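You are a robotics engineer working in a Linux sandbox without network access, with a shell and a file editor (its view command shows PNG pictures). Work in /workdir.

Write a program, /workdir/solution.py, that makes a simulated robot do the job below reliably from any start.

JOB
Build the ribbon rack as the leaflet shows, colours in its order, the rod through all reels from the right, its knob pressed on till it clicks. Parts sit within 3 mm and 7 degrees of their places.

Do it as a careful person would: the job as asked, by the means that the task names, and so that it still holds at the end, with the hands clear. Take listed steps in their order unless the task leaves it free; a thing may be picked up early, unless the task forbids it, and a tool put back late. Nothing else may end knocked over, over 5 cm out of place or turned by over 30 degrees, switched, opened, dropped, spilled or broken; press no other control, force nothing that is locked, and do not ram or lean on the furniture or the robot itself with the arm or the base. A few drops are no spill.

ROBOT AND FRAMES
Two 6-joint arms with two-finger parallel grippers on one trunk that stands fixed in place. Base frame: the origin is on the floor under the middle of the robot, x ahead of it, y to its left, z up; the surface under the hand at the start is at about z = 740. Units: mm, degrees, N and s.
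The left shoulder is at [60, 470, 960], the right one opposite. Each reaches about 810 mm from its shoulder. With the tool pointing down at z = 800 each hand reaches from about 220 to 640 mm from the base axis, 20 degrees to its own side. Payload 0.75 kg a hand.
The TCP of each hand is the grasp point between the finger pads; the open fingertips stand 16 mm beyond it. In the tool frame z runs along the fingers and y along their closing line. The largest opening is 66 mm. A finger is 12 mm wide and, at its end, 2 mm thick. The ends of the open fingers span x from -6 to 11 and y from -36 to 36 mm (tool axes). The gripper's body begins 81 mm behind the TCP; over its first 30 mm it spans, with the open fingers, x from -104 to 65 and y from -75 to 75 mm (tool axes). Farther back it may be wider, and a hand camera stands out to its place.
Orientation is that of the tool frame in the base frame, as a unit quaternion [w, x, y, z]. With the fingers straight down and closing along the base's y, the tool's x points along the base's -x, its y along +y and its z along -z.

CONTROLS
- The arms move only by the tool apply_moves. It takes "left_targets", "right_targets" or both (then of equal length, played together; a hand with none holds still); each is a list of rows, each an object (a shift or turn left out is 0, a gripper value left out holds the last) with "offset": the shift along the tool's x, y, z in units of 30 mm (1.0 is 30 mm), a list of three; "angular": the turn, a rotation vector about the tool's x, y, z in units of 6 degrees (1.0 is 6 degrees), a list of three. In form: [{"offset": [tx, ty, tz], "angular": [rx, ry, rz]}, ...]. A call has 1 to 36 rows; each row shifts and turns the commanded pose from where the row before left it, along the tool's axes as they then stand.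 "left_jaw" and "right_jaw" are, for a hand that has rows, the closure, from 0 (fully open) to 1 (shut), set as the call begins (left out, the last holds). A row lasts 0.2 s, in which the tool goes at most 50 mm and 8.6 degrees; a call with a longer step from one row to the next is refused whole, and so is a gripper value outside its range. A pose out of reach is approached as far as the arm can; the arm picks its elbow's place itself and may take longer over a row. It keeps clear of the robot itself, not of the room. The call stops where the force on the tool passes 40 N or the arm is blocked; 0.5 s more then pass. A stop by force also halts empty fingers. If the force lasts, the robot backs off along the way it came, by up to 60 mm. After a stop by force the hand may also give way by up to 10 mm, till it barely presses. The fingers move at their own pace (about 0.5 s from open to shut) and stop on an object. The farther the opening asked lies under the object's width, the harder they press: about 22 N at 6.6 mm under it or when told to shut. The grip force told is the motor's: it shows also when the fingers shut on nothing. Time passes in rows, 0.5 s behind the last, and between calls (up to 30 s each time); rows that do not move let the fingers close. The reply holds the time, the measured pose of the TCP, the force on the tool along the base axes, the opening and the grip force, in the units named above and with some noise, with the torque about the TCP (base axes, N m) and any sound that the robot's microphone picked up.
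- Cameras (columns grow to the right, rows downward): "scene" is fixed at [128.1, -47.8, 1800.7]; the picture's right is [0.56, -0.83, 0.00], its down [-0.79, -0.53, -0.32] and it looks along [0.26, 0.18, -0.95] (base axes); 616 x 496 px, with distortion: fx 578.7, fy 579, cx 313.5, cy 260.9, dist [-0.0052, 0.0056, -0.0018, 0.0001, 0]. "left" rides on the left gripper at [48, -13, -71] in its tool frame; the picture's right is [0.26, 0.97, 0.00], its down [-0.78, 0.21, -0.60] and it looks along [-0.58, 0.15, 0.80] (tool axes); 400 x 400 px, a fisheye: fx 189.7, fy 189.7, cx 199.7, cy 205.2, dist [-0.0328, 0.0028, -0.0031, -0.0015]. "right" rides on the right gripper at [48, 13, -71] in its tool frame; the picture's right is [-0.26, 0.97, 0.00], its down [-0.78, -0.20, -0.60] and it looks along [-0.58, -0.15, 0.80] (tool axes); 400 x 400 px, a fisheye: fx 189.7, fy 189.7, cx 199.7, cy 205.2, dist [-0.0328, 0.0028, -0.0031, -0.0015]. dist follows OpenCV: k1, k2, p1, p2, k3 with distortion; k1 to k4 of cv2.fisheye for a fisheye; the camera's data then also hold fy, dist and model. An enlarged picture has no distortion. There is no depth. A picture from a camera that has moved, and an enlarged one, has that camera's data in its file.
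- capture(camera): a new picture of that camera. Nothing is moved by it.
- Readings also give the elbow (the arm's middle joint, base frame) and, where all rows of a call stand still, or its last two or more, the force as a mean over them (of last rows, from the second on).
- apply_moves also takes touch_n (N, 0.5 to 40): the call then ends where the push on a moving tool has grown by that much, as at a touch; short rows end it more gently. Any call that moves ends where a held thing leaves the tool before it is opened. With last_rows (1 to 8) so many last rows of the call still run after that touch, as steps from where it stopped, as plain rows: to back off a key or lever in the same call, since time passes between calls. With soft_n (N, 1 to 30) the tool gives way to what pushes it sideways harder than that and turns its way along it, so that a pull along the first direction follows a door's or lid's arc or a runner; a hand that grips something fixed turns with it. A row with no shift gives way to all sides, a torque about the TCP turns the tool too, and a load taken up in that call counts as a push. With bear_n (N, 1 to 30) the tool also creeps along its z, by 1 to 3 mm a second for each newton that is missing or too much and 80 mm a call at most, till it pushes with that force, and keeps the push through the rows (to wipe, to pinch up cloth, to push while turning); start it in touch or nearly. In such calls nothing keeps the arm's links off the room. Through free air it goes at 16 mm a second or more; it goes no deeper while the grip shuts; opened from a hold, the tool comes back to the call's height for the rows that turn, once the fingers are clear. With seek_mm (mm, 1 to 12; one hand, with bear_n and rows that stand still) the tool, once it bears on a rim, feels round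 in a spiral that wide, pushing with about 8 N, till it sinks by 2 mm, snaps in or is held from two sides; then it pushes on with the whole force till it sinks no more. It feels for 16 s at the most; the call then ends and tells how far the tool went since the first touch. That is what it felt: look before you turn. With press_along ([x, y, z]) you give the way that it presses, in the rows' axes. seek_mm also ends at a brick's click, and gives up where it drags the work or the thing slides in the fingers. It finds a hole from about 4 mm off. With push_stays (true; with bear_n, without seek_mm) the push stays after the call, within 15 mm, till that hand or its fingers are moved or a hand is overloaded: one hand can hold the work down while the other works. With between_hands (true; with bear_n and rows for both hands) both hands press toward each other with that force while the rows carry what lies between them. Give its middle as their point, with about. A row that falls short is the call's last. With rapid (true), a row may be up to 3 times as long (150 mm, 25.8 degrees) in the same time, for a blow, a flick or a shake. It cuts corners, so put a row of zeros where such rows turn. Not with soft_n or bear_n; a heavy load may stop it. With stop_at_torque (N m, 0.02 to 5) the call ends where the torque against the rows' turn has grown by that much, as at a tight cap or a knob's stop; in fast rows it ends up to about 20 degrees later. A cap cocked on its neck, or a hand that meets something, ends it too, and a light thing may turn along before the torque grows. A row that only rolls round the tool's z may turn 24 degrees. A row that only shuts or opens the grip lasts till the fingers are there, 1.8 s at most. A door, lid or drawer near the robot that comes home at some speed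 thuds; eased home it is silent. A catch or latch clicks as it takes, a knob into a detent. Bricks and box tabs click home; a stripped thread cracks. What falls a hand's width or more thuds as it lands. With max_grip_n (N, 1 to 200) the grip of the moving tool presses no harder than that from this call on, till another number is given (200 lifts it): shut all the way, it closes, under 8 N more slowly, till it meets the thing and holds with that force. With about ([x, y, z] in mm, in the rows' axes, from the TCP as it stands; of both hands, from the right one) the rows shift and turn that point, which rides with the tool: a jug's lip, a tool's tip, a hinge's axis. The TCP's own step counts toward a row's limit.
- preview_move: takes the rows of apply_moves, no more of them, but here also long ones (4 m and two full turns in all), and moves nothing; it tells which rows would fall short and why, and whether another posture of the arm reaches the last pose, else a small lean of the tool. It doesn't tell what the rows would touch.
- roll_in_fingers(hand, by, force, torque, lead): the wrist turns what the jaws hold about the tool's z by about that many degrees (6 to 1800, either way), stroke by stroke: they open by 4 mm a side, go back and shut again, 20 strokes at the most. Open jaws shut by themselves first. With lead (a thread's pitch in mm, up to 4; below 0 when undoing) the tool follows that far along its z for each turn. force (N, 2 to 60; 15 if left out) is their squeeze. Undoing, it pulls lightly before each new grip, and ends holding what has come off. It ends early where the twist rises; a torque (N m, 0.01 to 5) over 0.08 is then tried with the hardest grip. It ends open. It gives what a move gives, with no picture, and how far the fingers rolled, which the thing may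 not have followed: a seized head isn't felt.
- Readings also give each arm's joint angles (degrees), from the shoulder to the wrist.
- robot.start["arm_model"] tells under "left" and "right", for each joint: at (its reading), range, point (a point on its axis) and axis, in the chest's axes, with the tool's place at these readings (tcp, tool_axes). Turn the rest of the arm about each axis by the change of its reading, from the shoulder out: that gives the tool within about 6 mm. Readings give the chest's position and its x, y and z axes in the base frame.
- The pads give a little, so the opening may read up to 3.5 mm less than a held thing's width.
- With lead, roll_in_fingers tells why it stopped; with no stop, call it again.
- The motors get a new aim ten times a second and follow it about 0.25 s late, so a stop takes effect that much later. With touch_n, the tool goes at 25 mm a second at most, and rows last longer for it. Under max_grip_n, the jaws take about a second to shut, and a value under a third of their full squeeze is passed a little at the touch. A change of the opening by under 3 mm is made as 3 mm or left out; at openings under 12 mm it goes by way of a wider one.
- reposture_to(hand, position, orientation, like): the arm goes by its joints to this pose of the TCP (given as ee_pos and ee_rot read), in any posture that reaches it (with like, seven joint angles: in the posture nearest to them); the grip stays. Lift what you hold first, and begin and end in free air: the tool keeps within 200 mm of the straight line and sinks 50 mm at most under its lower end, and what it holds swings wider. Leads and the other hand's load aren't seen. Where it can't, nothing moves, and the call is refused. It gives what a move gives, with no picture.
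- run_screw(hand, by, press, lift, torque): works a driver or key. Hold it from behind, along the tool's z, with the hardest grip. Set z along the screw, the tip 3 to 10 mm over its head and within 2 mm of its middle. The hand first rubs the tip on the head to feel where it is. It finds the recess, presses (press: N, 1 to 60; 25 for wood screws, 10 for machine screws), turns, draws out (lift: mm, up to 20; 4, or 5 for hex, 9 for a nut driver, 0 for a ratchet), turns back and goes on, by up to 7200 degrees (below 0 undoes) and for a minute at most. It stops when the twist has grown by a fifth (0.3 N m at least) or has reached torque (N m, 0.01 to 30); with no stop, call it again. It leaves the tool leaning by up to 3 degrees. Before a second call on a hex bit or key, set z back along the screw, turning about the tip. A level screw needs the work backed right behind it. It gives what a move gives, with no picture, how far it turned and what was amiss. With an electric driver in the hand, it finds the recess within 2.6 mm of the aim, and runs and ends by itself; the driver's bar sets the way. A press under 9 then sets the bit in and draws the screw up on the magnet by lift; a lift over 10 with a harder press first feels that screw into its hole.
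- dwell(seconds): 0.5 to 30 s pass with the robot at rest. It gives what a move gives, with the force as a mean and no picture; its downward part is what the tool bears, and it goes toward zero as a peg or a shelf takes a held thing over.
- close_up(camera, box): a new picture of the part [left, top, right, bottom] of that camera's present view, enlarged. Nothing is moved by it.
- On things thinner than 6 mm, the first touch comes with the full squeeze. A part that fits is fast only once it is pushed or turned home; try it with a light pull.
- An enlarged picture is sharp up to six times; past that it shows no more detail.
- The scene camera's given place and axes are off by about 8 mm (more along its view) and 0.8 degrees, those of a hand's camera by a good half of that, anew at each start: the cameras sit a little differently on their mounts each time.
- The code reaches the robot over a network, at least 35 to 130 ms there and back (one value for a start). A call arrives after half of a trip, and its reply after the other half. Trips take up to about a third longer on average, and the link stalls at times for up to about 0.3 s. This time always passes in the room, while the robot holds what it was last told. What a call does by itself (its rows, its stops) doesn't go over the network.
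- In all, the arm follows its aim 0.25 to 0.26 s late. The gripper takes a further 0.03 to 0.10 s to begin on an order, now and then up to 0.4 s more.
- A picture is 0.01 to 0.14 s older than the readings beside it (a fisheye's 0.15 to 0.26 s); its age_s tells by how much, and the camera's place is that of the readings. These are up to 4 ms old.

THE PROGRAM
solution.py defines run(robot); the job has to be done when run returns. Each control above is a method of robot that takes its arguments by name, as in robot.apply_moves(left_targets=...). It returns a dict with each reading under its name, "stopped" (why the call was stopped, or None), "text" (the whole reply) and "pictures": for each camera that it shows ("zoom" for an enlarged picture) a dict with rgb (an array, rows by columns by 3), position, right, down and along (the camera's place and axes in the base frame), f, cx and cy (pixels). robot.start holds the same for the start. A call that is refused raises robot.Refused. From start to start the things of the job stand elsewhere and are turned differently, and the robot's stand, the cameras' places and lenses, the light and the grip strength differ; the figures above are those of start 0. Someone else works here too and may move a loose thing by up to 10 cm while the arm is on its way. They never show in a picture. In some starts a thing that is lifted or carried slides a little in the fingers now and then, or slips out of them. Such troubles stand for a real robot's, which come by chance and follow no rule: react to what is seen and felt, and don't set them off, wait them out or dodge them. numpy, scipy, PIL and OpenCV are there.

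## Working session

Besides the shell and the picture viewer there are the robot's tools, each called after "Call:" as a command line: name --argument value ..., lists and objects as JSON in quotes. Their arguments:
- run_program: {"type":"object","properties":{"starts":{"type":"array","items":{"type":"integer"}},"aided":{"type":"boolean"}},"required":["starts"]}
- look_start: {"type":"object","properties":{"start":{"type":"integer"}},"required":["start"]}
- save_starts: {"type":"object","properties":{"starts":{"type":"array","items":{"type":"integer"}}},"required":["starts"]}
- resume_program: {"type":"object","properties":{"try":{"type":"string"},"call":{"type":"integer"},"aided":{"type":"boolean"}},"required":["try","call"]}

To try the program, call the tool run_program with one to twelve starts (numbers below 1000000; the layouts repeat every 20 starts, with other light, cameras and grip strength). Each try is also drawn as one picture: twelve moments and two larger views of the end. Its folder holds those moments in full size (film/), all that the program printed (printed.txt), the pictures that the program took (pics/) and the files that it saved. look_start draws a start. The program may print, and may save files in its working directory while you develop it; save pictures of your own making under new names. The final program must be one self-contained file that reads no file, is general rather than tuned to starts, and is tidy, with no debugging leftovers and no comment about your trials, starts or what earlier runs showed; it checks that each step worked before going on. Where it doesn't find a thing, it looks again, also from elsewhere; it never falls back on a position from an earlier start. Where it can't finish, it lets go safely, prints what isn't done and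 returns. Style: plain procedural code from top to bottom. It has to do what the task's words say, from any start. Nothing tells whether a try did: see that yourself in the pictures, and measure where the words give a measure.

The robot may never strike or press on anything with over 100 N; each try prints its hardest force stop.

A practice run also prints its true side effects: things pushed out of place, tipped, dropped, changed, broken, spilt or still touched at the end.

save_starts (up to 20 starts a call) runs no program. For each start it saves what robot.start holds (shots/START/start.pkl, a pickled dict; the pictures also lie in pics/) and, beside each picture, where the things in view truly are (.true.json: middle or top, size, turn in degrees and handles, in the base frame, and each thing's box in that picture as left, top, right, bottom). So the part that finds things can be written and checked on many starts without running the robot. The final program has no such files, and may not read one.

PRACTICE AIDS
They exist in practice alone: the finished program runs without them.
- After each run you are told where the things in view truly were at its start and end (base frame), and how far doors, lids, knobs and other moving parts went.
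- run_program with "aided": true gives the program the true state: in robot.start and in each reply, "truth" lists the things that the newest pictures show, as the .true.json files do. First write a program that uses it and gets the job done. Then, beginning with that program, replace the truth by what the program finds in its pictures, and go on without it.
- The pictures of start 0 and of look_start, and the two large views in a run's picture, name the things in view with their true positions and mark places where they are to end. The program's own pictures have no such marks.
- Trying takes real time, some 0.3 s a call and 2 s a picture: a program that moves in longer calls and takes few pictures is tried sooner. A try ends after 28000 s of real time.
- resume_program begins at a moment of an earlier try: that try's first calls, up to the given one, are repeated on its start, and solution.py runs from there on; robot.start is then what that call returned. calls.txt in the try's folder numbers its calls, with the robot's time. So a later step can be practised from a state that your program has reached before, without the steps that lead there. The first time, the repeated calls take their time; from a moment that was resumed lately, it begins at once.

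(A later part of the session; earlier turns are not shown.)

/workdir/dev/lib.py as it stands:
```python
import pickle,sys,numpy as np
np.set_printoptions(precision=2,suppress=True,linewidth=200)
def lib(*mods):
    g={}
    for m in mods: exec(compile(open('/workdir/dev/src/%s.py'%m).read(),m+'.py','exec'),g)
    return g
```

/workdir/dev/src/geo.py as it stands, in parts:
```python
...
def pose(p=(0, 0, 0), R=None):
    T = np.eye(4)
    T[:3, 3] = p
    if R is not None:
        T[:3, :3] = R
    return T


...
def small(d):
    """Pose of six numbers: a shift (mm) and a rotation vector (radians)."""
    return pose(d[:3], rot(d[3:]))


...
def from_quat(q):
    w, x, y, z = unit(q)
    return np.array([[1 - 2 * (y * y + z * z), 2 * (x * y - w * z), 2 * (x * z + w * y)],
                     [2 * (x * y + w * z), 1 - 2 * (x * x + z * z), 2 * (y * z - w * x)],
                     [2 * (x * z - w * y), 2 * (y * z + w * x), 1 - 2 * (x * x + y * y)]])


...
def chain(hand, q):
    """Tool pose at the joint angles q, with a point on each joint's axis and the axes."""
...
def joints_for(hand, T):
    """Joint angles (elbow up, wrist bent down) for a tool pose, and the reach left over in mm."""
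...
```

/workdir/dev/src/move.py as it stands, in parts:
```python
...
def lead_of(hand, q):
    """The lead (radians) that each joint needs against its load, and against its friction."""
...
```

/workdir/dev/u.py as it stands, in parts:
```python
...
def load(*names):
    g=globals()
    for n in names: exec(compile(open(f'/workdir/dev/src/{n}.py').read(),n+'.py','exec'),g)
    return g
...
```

View /workdir/runs/011_start8/film.png

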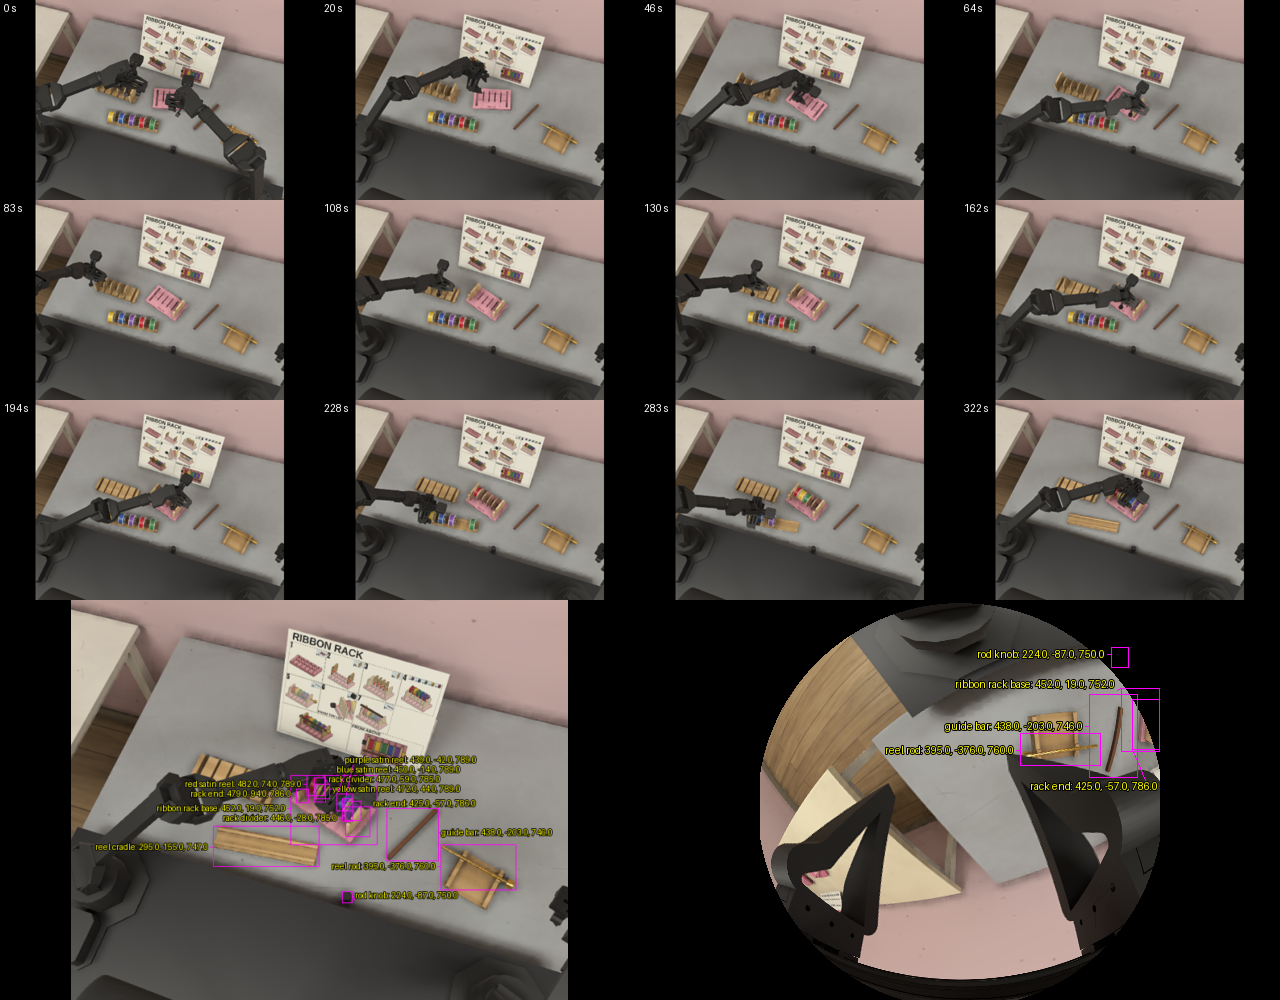

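```bash
cd /workdir/runs; cut -c1-170 011_start15/log.txt | tail -32; echo; grep -E "STEP|WORK|SEAT|settle|TEXT|STOP" 011_start8/log.txt | cut -c1-150
```

```text
[17]   jaw left 0 41.8 33.3
[18]   move left at [488.5  35.9 776.1] miss [ 7.81 -7.61 38.2 ] [-2.57 -2.11  0.91] F [7.7, -7.3, -15.2] w 41.8
[20]   move left at [469.3  32.9 776.3] miss [ 1.91 -2.44 -2.07] [-0.4  -0.68  0.46] F [-6.7, 7.3, 11.1] w 41.8
[21]   jaw left 58.0 57.5 0.0
[22]   move left at [472.2  30.2 846. ] miss [-0.63  0.26  0.32] [-0.1   0.12  0.23] F [0.8, -1.3, -1.8] w 65.5
[23]   match left base n 750 m 0.73 odd 0.6 chg [-0.44  1.9  -0.25 -0.17  0.03 -0.03] sd [0.14 0.11 0.24 0.21 0.17 0.09] 0.3s
[23] BASE [459.69  32.37 739.98] -105.53723577890929
[23] STEP end 1
[24]   travel left at [531.1 252.7 867.4] miss [ 0.74 -0.91  1.  ] [-0.04 -0.11 -0.16] room 92 w 25.5 5.5s
[25]   match left stand n 246 m 0.58 odd 7.7 chg [ 4.95  4.87  0.44  0.46  0.1  -0.68] sd [0.12 0.14 0.38 0.23 0.27 0.1 ] 0.3s
[25]   match left end 1 n 254 m 0.58 odd 1.3 chg [-0.01  0.09  0.16 -0.25  0.14 -0.05] sd [0.12 0.19 0.31 0.13 0.11 0.09] 0.0s
[26]   move left at [534.2 249.4 822.9] miss [ 0.08 -0.32  0.5 ] [-0.11 -0.16 -0.13] F [0.3, -0.6, 1.8] w 25.5
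[27]   match left stand n 260 m 0.66 odd 2.1 chg [ 0.43  0.68  0.63  0.2   0.08 -0.12] sd [0.07 0.15 0.31 0.19 0.19 0.09] 0.3s
[27]   match left end 1 n 270 m 0.61 odd 2.2 chg [-0.15  0.12  0.05 -0.06  0.29 -0.02] sd [0.11 0.16 0.16 0.1  0.09 0.07] 0.0s
[27]   settle left True 0 from [-1.38 -0.37 -0.49] [-0.03 -0.24  0.23] to [-1.38 -0.37 -0.49] [-0.03 -0.24  0.23]
[28]   jaw left 0 8.2 33.2
[29]   move left at [533.9 249.  850.9] miss [0.02 0.89 1.12] [-0.19 -0.02  0.33] F [-0.5, 0.6, -3.5] w 8.2
[30]   travel left at [434.5 -45.5 867.4] miss [ 0.84  3.99 -0.53] [-0.21 -0.07  0.41] room 27 w 8.2 6.3s
[31]   match left base n 550 m 0.70 odd 1.3 chg [ 0.24  0.2   1.18 -0.14  0.09 -0.01] sd [0.13 0.14 0.2  0.17 0.14 0.07] 0.3s
[31]   match left end 1 n 230 m 0.58 odd 7.2 chg [-0.67  0.8  -1.27 -0.63 -0.5   0.04] sd [0.08 0.14 0.28 0.13 0.09 0.1 ] 0.1s
[31]   WORK end 1 [ 3.34  3.75 41.67  3.44 -0.37 -0.38]
[32]   move left at [434.6 -40.8 841.9] miss [-0.9  -1.84  1.98] [-0.43 -0.16 -0.23] F [0.3, -0.9, 1.2] w 8.2
[33]   match left base n 586 m 0.68 odd 0.9 chg [-0.2  -0.5  -0.04 -0.07  0.05 -0.04] sd [0.12 0.14 0.17 0.15 0.13 0.07] 0.0s
[33]   match left end 1 n 236 m 0.59 odd 0.3 chg [ 0.04 -0.03 -0.31 -0.15 -0.11  0.01] sd [0.09 0.17 0.3  0.14 0.1  0.11] 0.3s
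[33]   WORK end 1 [-1.98  3.39 17.2   3.66  0.25  0.27]
[38]   settle left True 5 from [ 1.77 -0.49  0.73] [ 0.35 -0.24 -0.28] to [0.07 0.46 2.82] [ 0.31 -0.14  0.32]
[39]   move left at [436.8 -43.6 824.8] miss [-1.01  0.4  -0.95] [-0.25 -0.04  0.04] F [-3.4, 4.7, 0.7] w 8.2
[40]   match left base n 638 m 0.67 odd 0.2 chg [ 0.35  0.15  0.11  0.02  0.07 -0.03] sd [0.13 0.14 0.17 0.15 0.13 0.08] 0.3s
[40]   match left end 1 n 171 m 0.52 odd 0.1 chg [ 0.41  0.26 -0.02  0.32 -0.37  0.06] sd [0.3  0.56 0.32 0.35 0.26 0.18] 0.1s
[40]   WORK end 1 [ 0.36  0.64 -0.57  0.11 -0.2   0.06]
[41]   jaw left 21.0 21.1 0.1
[41] TROUBLE Trouble("a place is out of the left hand's reach")

[17]   settle left True 0 from [1.28 0.3  0.38] [ 0.09 -0.17  0.03] to [1.28 0.3  0.38] [ 0.09 -0.17  0.03]
[24] STEP end 1
[28]   settle left True 0 from [-1.3   0.03  0.96] [-0.17 -0.29 -0.23] to [-1.3   0.03  0.96] [-0.17 -0.29 -0.23]
[32]   WORK end 1 [ 0.06  0.08 40.85  3.57 -0.45 -1.03]
[34]   WORK end 1 [-2.79  1.02 17.47  3.49  0.11 -0.11]
[35]   settle left True 1 from [2.88 1.89 0.33] [ 0.51 -0.11  0.1 ] to [-0.03  0.31  0.91] [0.08 0.2  0.41]
[37]   WORK end 1 [ 0.67  0.91  0.24  0.48  0.27 -0.27]
[40]   SEAT end 1 [ 0.26  0.75  0.87  0.17 -0.5   0.04]
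[40] STEP end 0
[45]   settle left True 1 from [-0.51  1.67  1.22] [-0.3  -0.11 -0.07] to [-0.93 -0.2   0.81] [-0.02 -0.07  0.27]
[49]   WORK end 0 [ 2.86  1.35 43.44  3.1  -0.22 -0.31]
[51]   WORK end 0 [ 0.47  1.46 20.02  4.19 -0.01 -0.21]
[51]   settle left True 0 from [-0.3   1.42 -1.65] [-0.19 -0.    0.21] to [-0.3   1.42 -1.65] [-0.19 -0.    0.21]
[53]   WORK end 0 [ 0.39  1.16  0.12  0.72 -0.17 -0.35]
[56]   SEAT end 0 [-0.01  0.75 -0.37  0.14  0.01 -0.07]
[56] STEP divider 0
[60]   settle left True 0 from [-0.58  0.18  0.83] [-0.33 -0.18 -0.19] to [-0.58  0.18  0.83] [-0.33 -0.18 -0.19]
[64]   WORK divider 0 [ 3.6   0.37 43.22  5.65 -0.49 -0.76]
[66]   WORK divider 0 [ 1.76  1.84 18.41  5.83 -0.17 -0.27]
[67]   settle left True 1 from [-1.62  1.01 -0.37] [0.17 0.16 0.28] to [-0.56  1.01  1.46] [ 0.12  0.11 -0.1 ]
[69]   WORK divider 0 [ 1.78 -0.53  0.24 -0.74 -0.83 -1.39]
[72]   SEAT divider 0 [ 0.03  0.39 -0.13 -0.37 -0.15  0.19]
[72] STEP divider 1
[76]   settle left True 0 from [-0.84  0.63  1.34] [-0.21 -0.41 -0.14] to [-0.84  0.63  1.34] [-0.21 -0.41 -0.14]
[80]   WORK divider 1 [ 2.04  3.03 42.98  5.33 -0.68 -0.32]
[82]   WORK divider 1 [ 0.4   2.68 18.06  5.65 -0.11 -0.19]
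[82]   settle left True 0 from [-0.3   0.18 -0.11] [0.35 0.1  0.19] to [-0.3   0.18 -0.11] [0.35 0.1  0.19]
[84]   WORK divider 1 [ 2.11 -2.15 -1.3  -1.65 -1.26 -1.15]
[87]   SEAT divider 1 [ 0.07  0.42 -0.48 -0.07 -0.24  0.17]
[87] STEP divider 2
[91]   settle left True 0 from [-1.43  0.6   0.26] [-0.18 -0.31 -0.28] to [-1.43  0.6   0.26] [-0.18 -0.31 -0.28]
[95]   WORK divider 2 [ 0.32  2.92 43.18  6.14 -0.59  0.15]
[97]   WORK divider 2 [-1.05  2.28 18.08  5.69  0.02  0.12]
[98]   settle left True 1 from [ 0.99  0.57 -0.11] [ 0.31 -0.01 -0.13] to [-0.15 -0.38 -0.92] [0.18 0.1  0.15]
[100]   WORK divider 2 [ 2.04 -2.27 -0.35 -2.83 -0.74 -1.04]
[103]   SEAT divider 2 [ 0.08  0.7  -0.58  0.07 -0.26  0.16]
[103] STEP divider 3
[107]   settle left True 0 from [-0.81 -0.5   1.26] [-0.04 -0.05 -0.06] to [-0.81 -0.5   1.26] [-0.04 -0.05 -0.06]
[111]   WORK divider 3 [-0.04  4.9  40.43  5.84  0.03  0.34]
[113]   WORK divider 3 [-0.59  3.52 17.7   5.64 -0.09  0.05]
[113]   settle left True 0 from [ 0.57 -0.67  0.24] [ 0.36  0.09 -0.04] to [ 0.57 -0.67  0.24] [ 0.36  0.09 -0.04]
[115]   WORK divider 3 [-0.2   2.37 -1.22  1.5   0.43  0.03]
[118]   SEAT divider 3 [ 0.06  0.68 -0.88 -0.41 -0.12  0.18]
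[118] STEP red
[123]   settle left True 1 from [-0.19 -1.36  1.53] [-0.08  0.15 -0.16] to [-0.71 -0.28  0.59] [-0.17  0.11 -0.09]
[127]   WORK reel red [ 0.05 -3.26 81.94  4.86 -0.08 -0.17]
[129]   WORK reel red [ 2.29  2.27 71.89  5.41 -0.14  0.09]
[133]   settle left True 4 from [-2.11 -2.48 -2.89] [-0.41  0.14 -0.08] to [ 0.45 -0.6   2.88] [ 0.18 -0.24 -0.08]
[135]   WORK reel red [ 1.04 -1.   46.61  4.48  0.07  0.14]
[140]   SEAT reel red [ 0.45 -0.25 -1.49 -0.    1.28  0.31]
[140] STEP yellow
[145]   settle left True 1 from [-0.01 -1.15  0.87] [-0.12  0.04  0.16] to [-0.2   0.52  0.53] [-0.26  0.03 -0.04]
[149]   WORK reel yellow [-1.45  1.57 83.85  4.69  0.06  0.28]
[151]   WORK reel yellow [-0.82  2.74 72.59  5.03  0.   -0.21]
[152]   settle left True 1 from [ 0.82 -2.76 -3.59] [-0.03 -0.01  0.21] to [0.44 0.01 1.59] [ 0.26 -0.09  0.34]
[154]   WORK reel yellow [-0.05  0.64 48.74  4.61  0.17 -0.04]
[159]   SEAT reel yellow [-0.47 -0.07  0.83  0.    0.84  0.07]
[159] STEP green
[164]   settle left True 1 from [0.51 1.55 0.82] [-0.42  0.15 -0.1 ] to [-1.14  0.02 -0.03] [-0.1   0.1   0.01]
[168]   WORK reel green [-3.42  1.06 84.86  4.56 -0.3   0.11]
[170]   WORK reel green [-0.91  0.95 69.57  4.55 -0.1   0.09]
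[172]   settle left True 2 from [ 1.05 -0.72 -0.57] [ 0.45  0.11 -0.08] to [-0.07  0.67  0.66] [0.5  0.1  0.09]
[174]   WORK reel green [-0.16 -1.13 47.37  4.73 -0.07 -0.43]
[179]   SEAT reel green [ 0.9  -0.25  0.1  -0.    0.91 -0.41]
[179] STEP blue
[184]   settle left True 1 from [0.61 0.53 1.99] [-0.42 -0.03  0.05] to [-0.21  0.63  0.4 ] [-0.5   0.05 -0.11]
[188]   WORK reel blue [-1.53 -2.52 84.48 -0.21  0.1  -0.  ]
[190]   WORK reel blue [ 0.65 -0.56 68.98 -0.23 -0.19 -0.31]
[190]   settle left True 0 from [-0.54  0.68  0.02] [0.23 0.19 0.31] to [-0.54  0.68  0.02] [0.23 0.19 0.31]
[192]   WORK reel blue [-0.23 -0.11 49.27 -0.29  0.17  0.05]
[197]   SEAT reel blue [ 1.01 -0.27 -1.42  0.    1.4   0.02]
[197] STEP purple
[202]   settle left True 1 from [0.4  1.39 0.37] [-0.29  0.02  0.01] to [-0.16  0.89  0.03] [-0.29  0.1   0.01]
[206]   WORK reel purple [ 0.86 -2.33 83.56  9.53 -0.51  0.2 ]
[208]   WORK reel purple [ 0.42  0.39 68.88 10.    0.11 -0.4 ]
[208]   settle left True 0 from [-0.2  -0.38  0.12] [ 0.   -0.14  0.38] to [-0.2  -0.38  0.12] [ 0.   -0.14  0.38]
[210]   WORK reel purple [-0.17 -3.44 43.55  9.35  0.14 -0.37]
[215]   SEAT reel purple [ 0.26 -0.68 -0.06 -0.    0.59  1.47]
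```

```bash
cd /workdir/runs; for r in 011_start15 011_start8; do cut -c1-190 $r/log.txt | head -26; echo; done; python3 - <<'EOF'
import pickle
for r in ('011_start15','011_start8'):
    c=pickle.load(open(r+'/calls.pkl','rb'))['calls']
    for k in range(15,23):
        n,a,rep=c[k]
        if n=='apply_moves': print(k+1,len(a['left_targets']),rep['time'],rep['left_ee_pos'],rep['left_force'],rep['left_wrist_torque'],rep['left_joint angles'], rep['stopped'])
print(c[18][2]['text'])
EOF
```

```text
[3]   travel right at [ 213.8 -530.3 1060.5] miss [ 1.28  0.37 -0.52] [ 0.28 -0.4  -0.3 ] room 76 w 66.0 4.6s
[4]   match left left n 136 m 0.71 odd 4.7 chg [-5.55  5.54  5.21 -0.19  0.09  0.11] sd [0.08 0.06 0.2  0.13 0.17 0.13] 0.2s
[5]   travel left at [467.4  51.8 878.2] miss [ 1.32  0.04 -0.61] [ 0.09 -0.19  0.51] room 73 w 66.0 3.7s
[6]   match left base n 831 m 0.72 odd 11.4 chg [-9.16 -0.45 -6.93 -0.97  3.15  4.13] sd [0.15 0.13 0.25 0.24 0.17 0.1 ] 0.3s
[7]   travel left at [454.   77.1 866.9] miss [ 0.64 -0.81  0.37] [ 0.29 -0.1   0.06] room 13 w 66.0 6.5s
[8]   match left base n 856 m 0.72 odd 2.9 chg [ 0.32  0.4  -0.95  0.36  0.58  0.21] sd [0.1  0.11 0.27 0.26 0.19 0.09] 0.3s
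[9]   travel left at [424.6  62.8 859.4] miss [-1.28 -1.32  1.  ] [ 0.3   0.14 -0.39] room 17 w 66.0 6.4s
[10]   match left base n 882 m 0.62 odd 5.0 chg [ 2.92 -3.13  3.27 -0.34 -0.76 -0.81] sd [0.18 0.23 0.22 0.16 0.13 0.1 ] 0.4s
[11]   travel left at [517.7  86.  861.4] miss [-0.28  0.59 -0.98] [-0.19  0.15  0.05] room 12 w 66.0 5.8s
[12]   match left base n 868 m 0.58 odd 8.3 chg [ 2.25  1.78  0.1  -0.06  0.69  0.07] sd [0.19 0.21 0.22 0.15 0.13 0.11] 0.3s
[13]   travel left at [496.1  27.  819.3] miss [-0.62  0.9   1.07] [-0.   -0.11  0.39] room 40 w 58.0 4.0s
[14]   match left base n 740 m 0.70 odd 0.9 chg [ 0.37  0.95  0.21 -0.01 -0.01  0.04] sd [0.11 0.11 0.19 0.2  0.15 0.09] 0.3s
[15]   move left at [495.4  28.3 776.4] miss [ 0.22 -0.55 -1.01] [-0.01  0.15 -0.06] F [0.5, 0.2, 3.8] w 58.0
[16]   match left base n 648 m 0.62 odd 0.5 chg [ 0.27  0.1   0.27  0.05 -0.04 -0.08] sd [0.11 0.1  0.13 0.15 0.11 0.09] 0.3s
[16]   settle left True 0 from [ 0.19 -0.05  0.71] [ 0.12 -0.06  0.  ] to [ 0.19 -0.05  0.71] [ 0.12 -0.06  0.  ]
[17]   jaw left 0 41.8 33.3
[18]   move left at [488.5  35.9 776.1] miss [ 7.81 -7.61 38.2 ] [-2.57 -2.11  0.91] F [7.7, -7.3, -15.2] w 41.8
[20]   move left at [469.3  32.9 776.3] miss [ 1.91 -2.44 -2.07] [-0.4  -0.68  0.46] F [-6.7, 7.3, 11.1] w 41.8
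[21]   jaw left 58.0 57.5 0.0
[22]   move left at [472.2  30.2 846. ] miss [-0.63  0.26  0.32] [-0.1   0.12  0.23] F [0.8, -1.3, -1.8] w 65.5
[23]   match left base n 750 m 0.73 odd 0.6 chg [-0.44  1.9  -0.25 -0.17  0.03 -0.03] sd [0.14 0.11 0.24 0.21 0.17 0.09] 0.3s
[23] BASE [459.69  32.37 739.98] -105.53723577890929
[23] STEP end 1
[24]   travel left at [531.1 252.7 867.4] miss [ 0.74 -0.91  1.  ] [-0.04 -0.11 -0.16] room 92 w 25.5 5.5s
[25]   match left stand n 246 m 0.58 odd 7.7 chg [ 4.95  4.87  0.44  0.46  0.1  -0.68] sd [0.12 0.14 0.38 0.23 0.27 0.1 ] 0.3s
[25]   match left end 1 n 254 m 0.58 odd 1.3 chg [-0.01  0.09  0.16 -0.25  0.14 -0.05] sd [0.12 0.19 0.31 0.13 0.11 0.09] 0.0s

[3]   travel right at [ 214.  -530.6 1058.6] miss [1.   0.62 1.4 ] [ 0.11 -0.02  0.04] room 76 w 66.0 4.7s
[4]   match left left n 122 m 0.71 odd 2.6 chg [-3.52 -3.73  4.    0.07  0.07  0.13] sd [0.06 0.08 0.18 0.18 0.18 0.15] 0.2s
[5]   travel left at [467.4  21.6 877.2] miss [0.31 0.17 0.4 ] [-0.24 -0.17  0.16] room 53 w 66.0 5.1s
[6]   match left base n 842 m 0.73 odd 11.4 chg [13.54 -3.56  6.56 -2.75 -4.73  4.84] sd [0.12 0.13 0.23 0.27 0.17 0.09] 0.4s
[7]   travel left at [421.1  31.6 860.3] miss [ 1.23 -0.12  0.1 ] [0.1  0.19 0.1 ] room 27 w 66.0 3.6s
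[8]   match left base n 883 m 0.65 odd 3.8 chg [-0.64 -3.52  0.51  0.02  0.   -0.04] sd [0.13 0.2  0.19 0.16 0.13 0.1 ] 0.4s
[9]   travel left at [481.2  53.6 867.6] miss [ 0.84  0.22 -0.27] [-0.06 -0.08  0.06] room 48 w 66.0 5.0s
[10]   match left base n 870 m 0.71 odd 7.1 chg [ 2.67 -2.92  2.33 -0.38 -0.91 -0.09] sd [0.09 0.11 0.24 0.23 0.19 0.08] 0.4s
[12]   travel left at [433.5  25.  866.6] miss [-0.72  0.43  0.72] [0.17 0.1  0.19] room 31 w 66.0 11.6s
[13]   match left base n 888 m 0.73 odd 0.9 chg [ 0.48  0.54  0.9   0.21 -0.17  0.13] sd [0.09 0.11 0.25 0.23 0.18 0.08] 0.3s
[14]   travel left at [488.5   5.7 819.6] miss [ 0.09 -0.56  0.76] [-0.13 -0.12  0.  ] room 28 w 58.0 6.3s
[15]   match left base n 722 m 0.73 odd 2.2 chg [-1.25  0.23 -0.52 -0.03 -0.25 -0.1 ] sd [0.12 0.11 0.2  0.21 0.17 0.1 ] 0.3s
[16]   move left at [487.5   5.5 776.3] miss [ 0.54  0.25 -0.85] [-0.11  0.06 -0.13] F [-1.8, 1.9, 4.6] w 57.9
[17]   match left base n 638 m 0.64 odd 0.5 chg [-0.1  -0.15  0.25 -0.04 -0.12 -0.02] sd [0.09 0.09 0.12 0.15 0.11 0.08] 0.2s
[17]   settle left True 0 from [1.28 0.3  0.38] [ 0.09 -0.17  0.03] to [1.28 0.3  0.38] [ 0.09 -0.17  0.03]
[18]   jaw left 0 41.9 33.0
[19]   move left at [481.8  12.9 777.7] miss [ 6.49 -7.77 36.45] [-2.49 -1.81  0.53] F [9.2, -8.9, -13.8] w 41.9
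[21]   move left at [456.8  21.1 776.3] miss [ 3.52 -2.49 -2.22] [-0.6  -0.97  0.18] F [-6.7, 8.4, 12.8] w 41.9
[22]   jaw left 58.0 57.6 0.2
[23]   move left at [459.3  19.2 846.8] miss [-0.19 -0.65 -0.65] [-0.16  0.16 -0.34] F [0.0, 0.7, -2.6] w 65.7
[24]   match left base n 742 m 0.75 odd 0.6 chg [-0.98  2.01  0.27  0.01 -0.2   0.41] sd [0.13 0.11 0.25 0.23 0.18 0.1 ] 0.3s
[24] BASE [447.93  23.13 740.02] -109.7696462503625
[24] STEP end 1
[25]   travel left at [442.4 201.4 867.1] miss [ 0.7  -1.22  1.33] [-0.04 -0.18  0.15] room 75 w 25.6 5.4s
[26]   match left stand n 157 m 0.54 odd 9.3 chg [-3.17 -5.8   0.86  0.46  0.12  0.24] sd [0.12 0.15 0.49 0.2  0.3  0.09] 0.2s
[26]   match left end 1 n 277 m 0.58 odd 1.8 chg [-0.13  0.16  0.15 -0.28 -0.19 -0.12] sd [0.12 0.16 0.3  0.12 0.1  0.08] 0.0s

17 4 37.8 [490.3, 32.9, 771.5] [0.8, -0.1, 6.0] [0.02, 0.21, -0.06] [43.1, 56.9, 0.0, 54.9, 9.1, 53.8, -29.5] None
18 8 40.1 [483.4, 40.7, 771.7] [7.7, -7.3, -15.2] [-0.02, -0.18, -0.03] [43.0, 56.8, 0.0, 54.4, 8.4, 57.6, -29.3] None
19 7 42.1 [461.9, 41.8, 789.8] [-3.7, 3.0, -8.4] [-0.05, -0.2, 0.01] [42.1, 57.0, 0.0, 50.6, 15.1, 68.6, -62.6] None
20 5 43.8 [462.8, 38.8, 770.9] [-6.7, 7.3, 11.1] [0.23, 0.11, -0.11] [41.9, 58.9, 0.0, 50.7, 16.5, 66.1, -64.4] None
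21 4 45.4 [465.0, 36.2, 770.8] [-1.6, 1.8, 7.1] [0.04, -0.07, 0.01] [42.0, 59.0, 0.0, 50.7, 16.6, 65.0, -64.3] None
22 5 47.0 [466.8, 36.4, 840.3] [0.8, -1.3, -1.8] [-0.07, -0.03, 0.05] [42.0, 53.6, 0.0, 47.5, 15.2, 73.1, -61.4] None
16 7 37.3 [494.0, -0.7, 783.4] [-1.8, 1.9, 4.6] [0.15, 0.01, 0.04] [43.2, 58.7, 0.0, 50.7, 17.1, 51.2, -36.2] None
18 4 39.2 [494.4, -0.5, 783.5] [-4.7, 3.9, 4.4] [0.05, -0.36, 0.15] [43.1, 58.7, 0.0, 50.7, 17.3, 51.3, -36.4] None
19 8 41.4 [487.7, 5.9, 784.6] [9.2, -8.9, -13.8] [-0.09, -0.22, 0.01] [43.2, 58.5, 0.0, 50.1, 16.2, 55.0, -35.7] None
20 7 43.5 [460.7, 16.1, 794.3] [-1.3, -0.2, -9.8] [-0.02, -0.14, 0.03] [41.6, 58.3, 0.0, 48.9, 23.6, 66.1, -71.6] None
21 4 44.9 [463.9, 12.6, 783.6] [-6.7, 8.4, 12.8] [0.26, 0.22, -0.01] [41.6, 59.2, 0.0, 49.7, 24.5, 63.0, -72.9] None
22 4 46.5 [466.4, 10.2, 783.5] [-2.4, 3.6, 5.3] [0.08, -0.02, -0.02] [41.7, 59.2, 0.0, 49.6, 24.6, 62.0, -72.8] None
23 5 48.0 [465.0, 10.2, 854.4] [0.0, 0.7, -2.6] [-0.08, -0.04, 0.04] [41.7, 53.4, 0.0, 47.2, 23.2, 69.6, -69.4] None
time: 41.4
left_ee_pos: [487.7, 5.9, 784.6]
left_ee_rot: [0.132, 0.573, 0.797, -0.135]
left_force: [9.2, -8.9, -13.8]
left_wrist_torque: [-0.09, -0.22, 0.01]
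left_grip_width: 41.9
left_grip_force: 33.1
left_joint angles: [43.2, 58.5, 0.0, 50.1, 16.2, 55.0, -35.7]
left_elbow: [268.9, 274.1, 1065.9]
right_ee_pos: [212.7, -530.9, 1057.3]
right_ee_rot: [-0.001, 0.174, 0.985, -0.001]
right_force: [0.4, 0.1, 0.3]
right_wrist_torque: [0.03, 0.0, 0.02]
right_grip_width: 66.0
right_grip_force: 0.0
right_joint angles: [-21.6, -37.2, 0.0, 123.0, -0.1, 94.4, -1.6]
right_elbow: [-65.2, -421.1, 1234.9]
left joints allow a turn about the tool's z of: [140.0, -210.0]
chest position: [0.1, 0.0, 960.1]
chest axes: [[1.0, 0.0, -0.0001], [0.0, 1.0, 0.0], [0.0001, 0.0, 1.0]]
```

```bash
cd /workdir/dev; cat > t_k.py <<'EOF'
from lib import *
g=lib('geo','shape','parts','fit','belief','room','move'); globals().update(g)
def series(run,hand):
    c=pickle.load(open('/workdir/runs/%s/calls.pkl'%run,'rb'))['calls']; aim=None; out=[]
    for k,(n,a,r) in enumerate(c):
        if isinstance(r,str): continue
        if n=='reposture_to' and a['hand']==hand: aim=pose(a['position'],from_quat(a['orientation']))
        elif n=='apply_moves' and hand+'_targets' in a:
            for row in a[hand+'_targets']: aim=aim@small(np.r_[np.array(row['offset'])*30,np.radians(np.array(row.get('angular',[0,0,0]))*6)])
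            T=pose(r[hand+'_ee_pos'],from_quat(r[hand+'_ee_rot'])); q=joints_for(hand,T)[0]
            _,pts,ax=chain(hand,q); J=np.hstack([np.cross(ax,T[:3,3]-pts)/1000,ax])
            tau=-J@np.r_[r[hand+'_force'],r[hand+'_wrist_torque']]
            out.append((k+1,np.degrees(joints_for(hand,aim)[0]-q-lead_of(hand,q)[0]),tau))
    return out
if __name__=='__main__':
    D=[];Tq=[]
    for run in sys.argv[2:]:
        for k,d,t in series(run,sys.argv[1]):
            D.append(d);Tq.append(t)
            if np.abs(d).max()>1.3: print(run,k,d,t)
    D=np.array(D);Tq=np.array(Tq)
    for j in range(6):
        A=np.c_[D[:,j],np.ones(len(D))]; c=np.linalg.lstsq(A,Tq[:,j],rcond=None)[0]
        print(j,'Nm/deg',c,'res',np.std(A@c-Tq[:,j]).round(3),'range',D[:,j].min().round(2),D[:,j].max().round(2))
EOF
python3 t_k.py left 011_start15 011_start8
```

```text
011_start15 18 [-0.01 -4.34 -0.68 -0.11  0.37 -1.02] [-0.18 -7.01 -1.49 -0.35  1.65 -0.07]
011_start15 20 [-0.07  1.09  0.52 -0.12 -1.36 -0.06] [ 0.06  4.42  0.21  0.07 -2.04 -0.05]
011_start8 19 [ 0.1  -4.1  -0.74 -0.27  0.49 -0.62] [-0.47 -6.22 -0.9  -0.46  1.94 -0.07]
011_start8 20 [ 0.12 -1.46 -0.84 -0.4   0.14  0.09] [ 0.64 -5.91 -3.19 -0.6  -0.24 -0.03]
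011_start8 21 [ 0.02  1.2   0.35 -0.13 -1.49  0.4 ] [-0.32  5.55  0.77  0.3  -2.04  0.11]
011_start8 31 [ 0.07  1.43 -1.45 -0.02  0.52 -0.04] [ 0.23 -0.7  -1.44  0.14 -0.93 -0.02]
011_start8 110 [-0.09  0.17  1.31  0.32 -0.3  -0.25] [0.34 1.01 0.86 0.05 0.33 0.01]
011_start8 126 [-0.02  1.35 -1.85  0.11  1.03 -0.14] [ 0.21 -0.88 -1.68  0.03 -1.17 -0.01]
011_start8 187 [ 0.13  1.24 -1.36 -0.09  0.51 -0.  ] [ 0.64 -1.08 -1.83  0.12 -1.36  0.01]
0 Nm/deg [0.18 0.04] res 0.317 range -0.33 0.34
1 Nm/deg [ 1.26 -0.32] res 1.098 range -4.34 1.43
2 Nm/deg [ 1.11 -0.02] res 0.826 range -1.85 1.31
3 Nm/deg [ 0.09 -0.01] res 0.122 range -0.9 1.11
4 Nm/deg [ 0.26 -0.06] res 0.636 range -1.49 1.03
5 Nm/deg [0.01 0.  ] res 0.03 range -1.19 0.98
```

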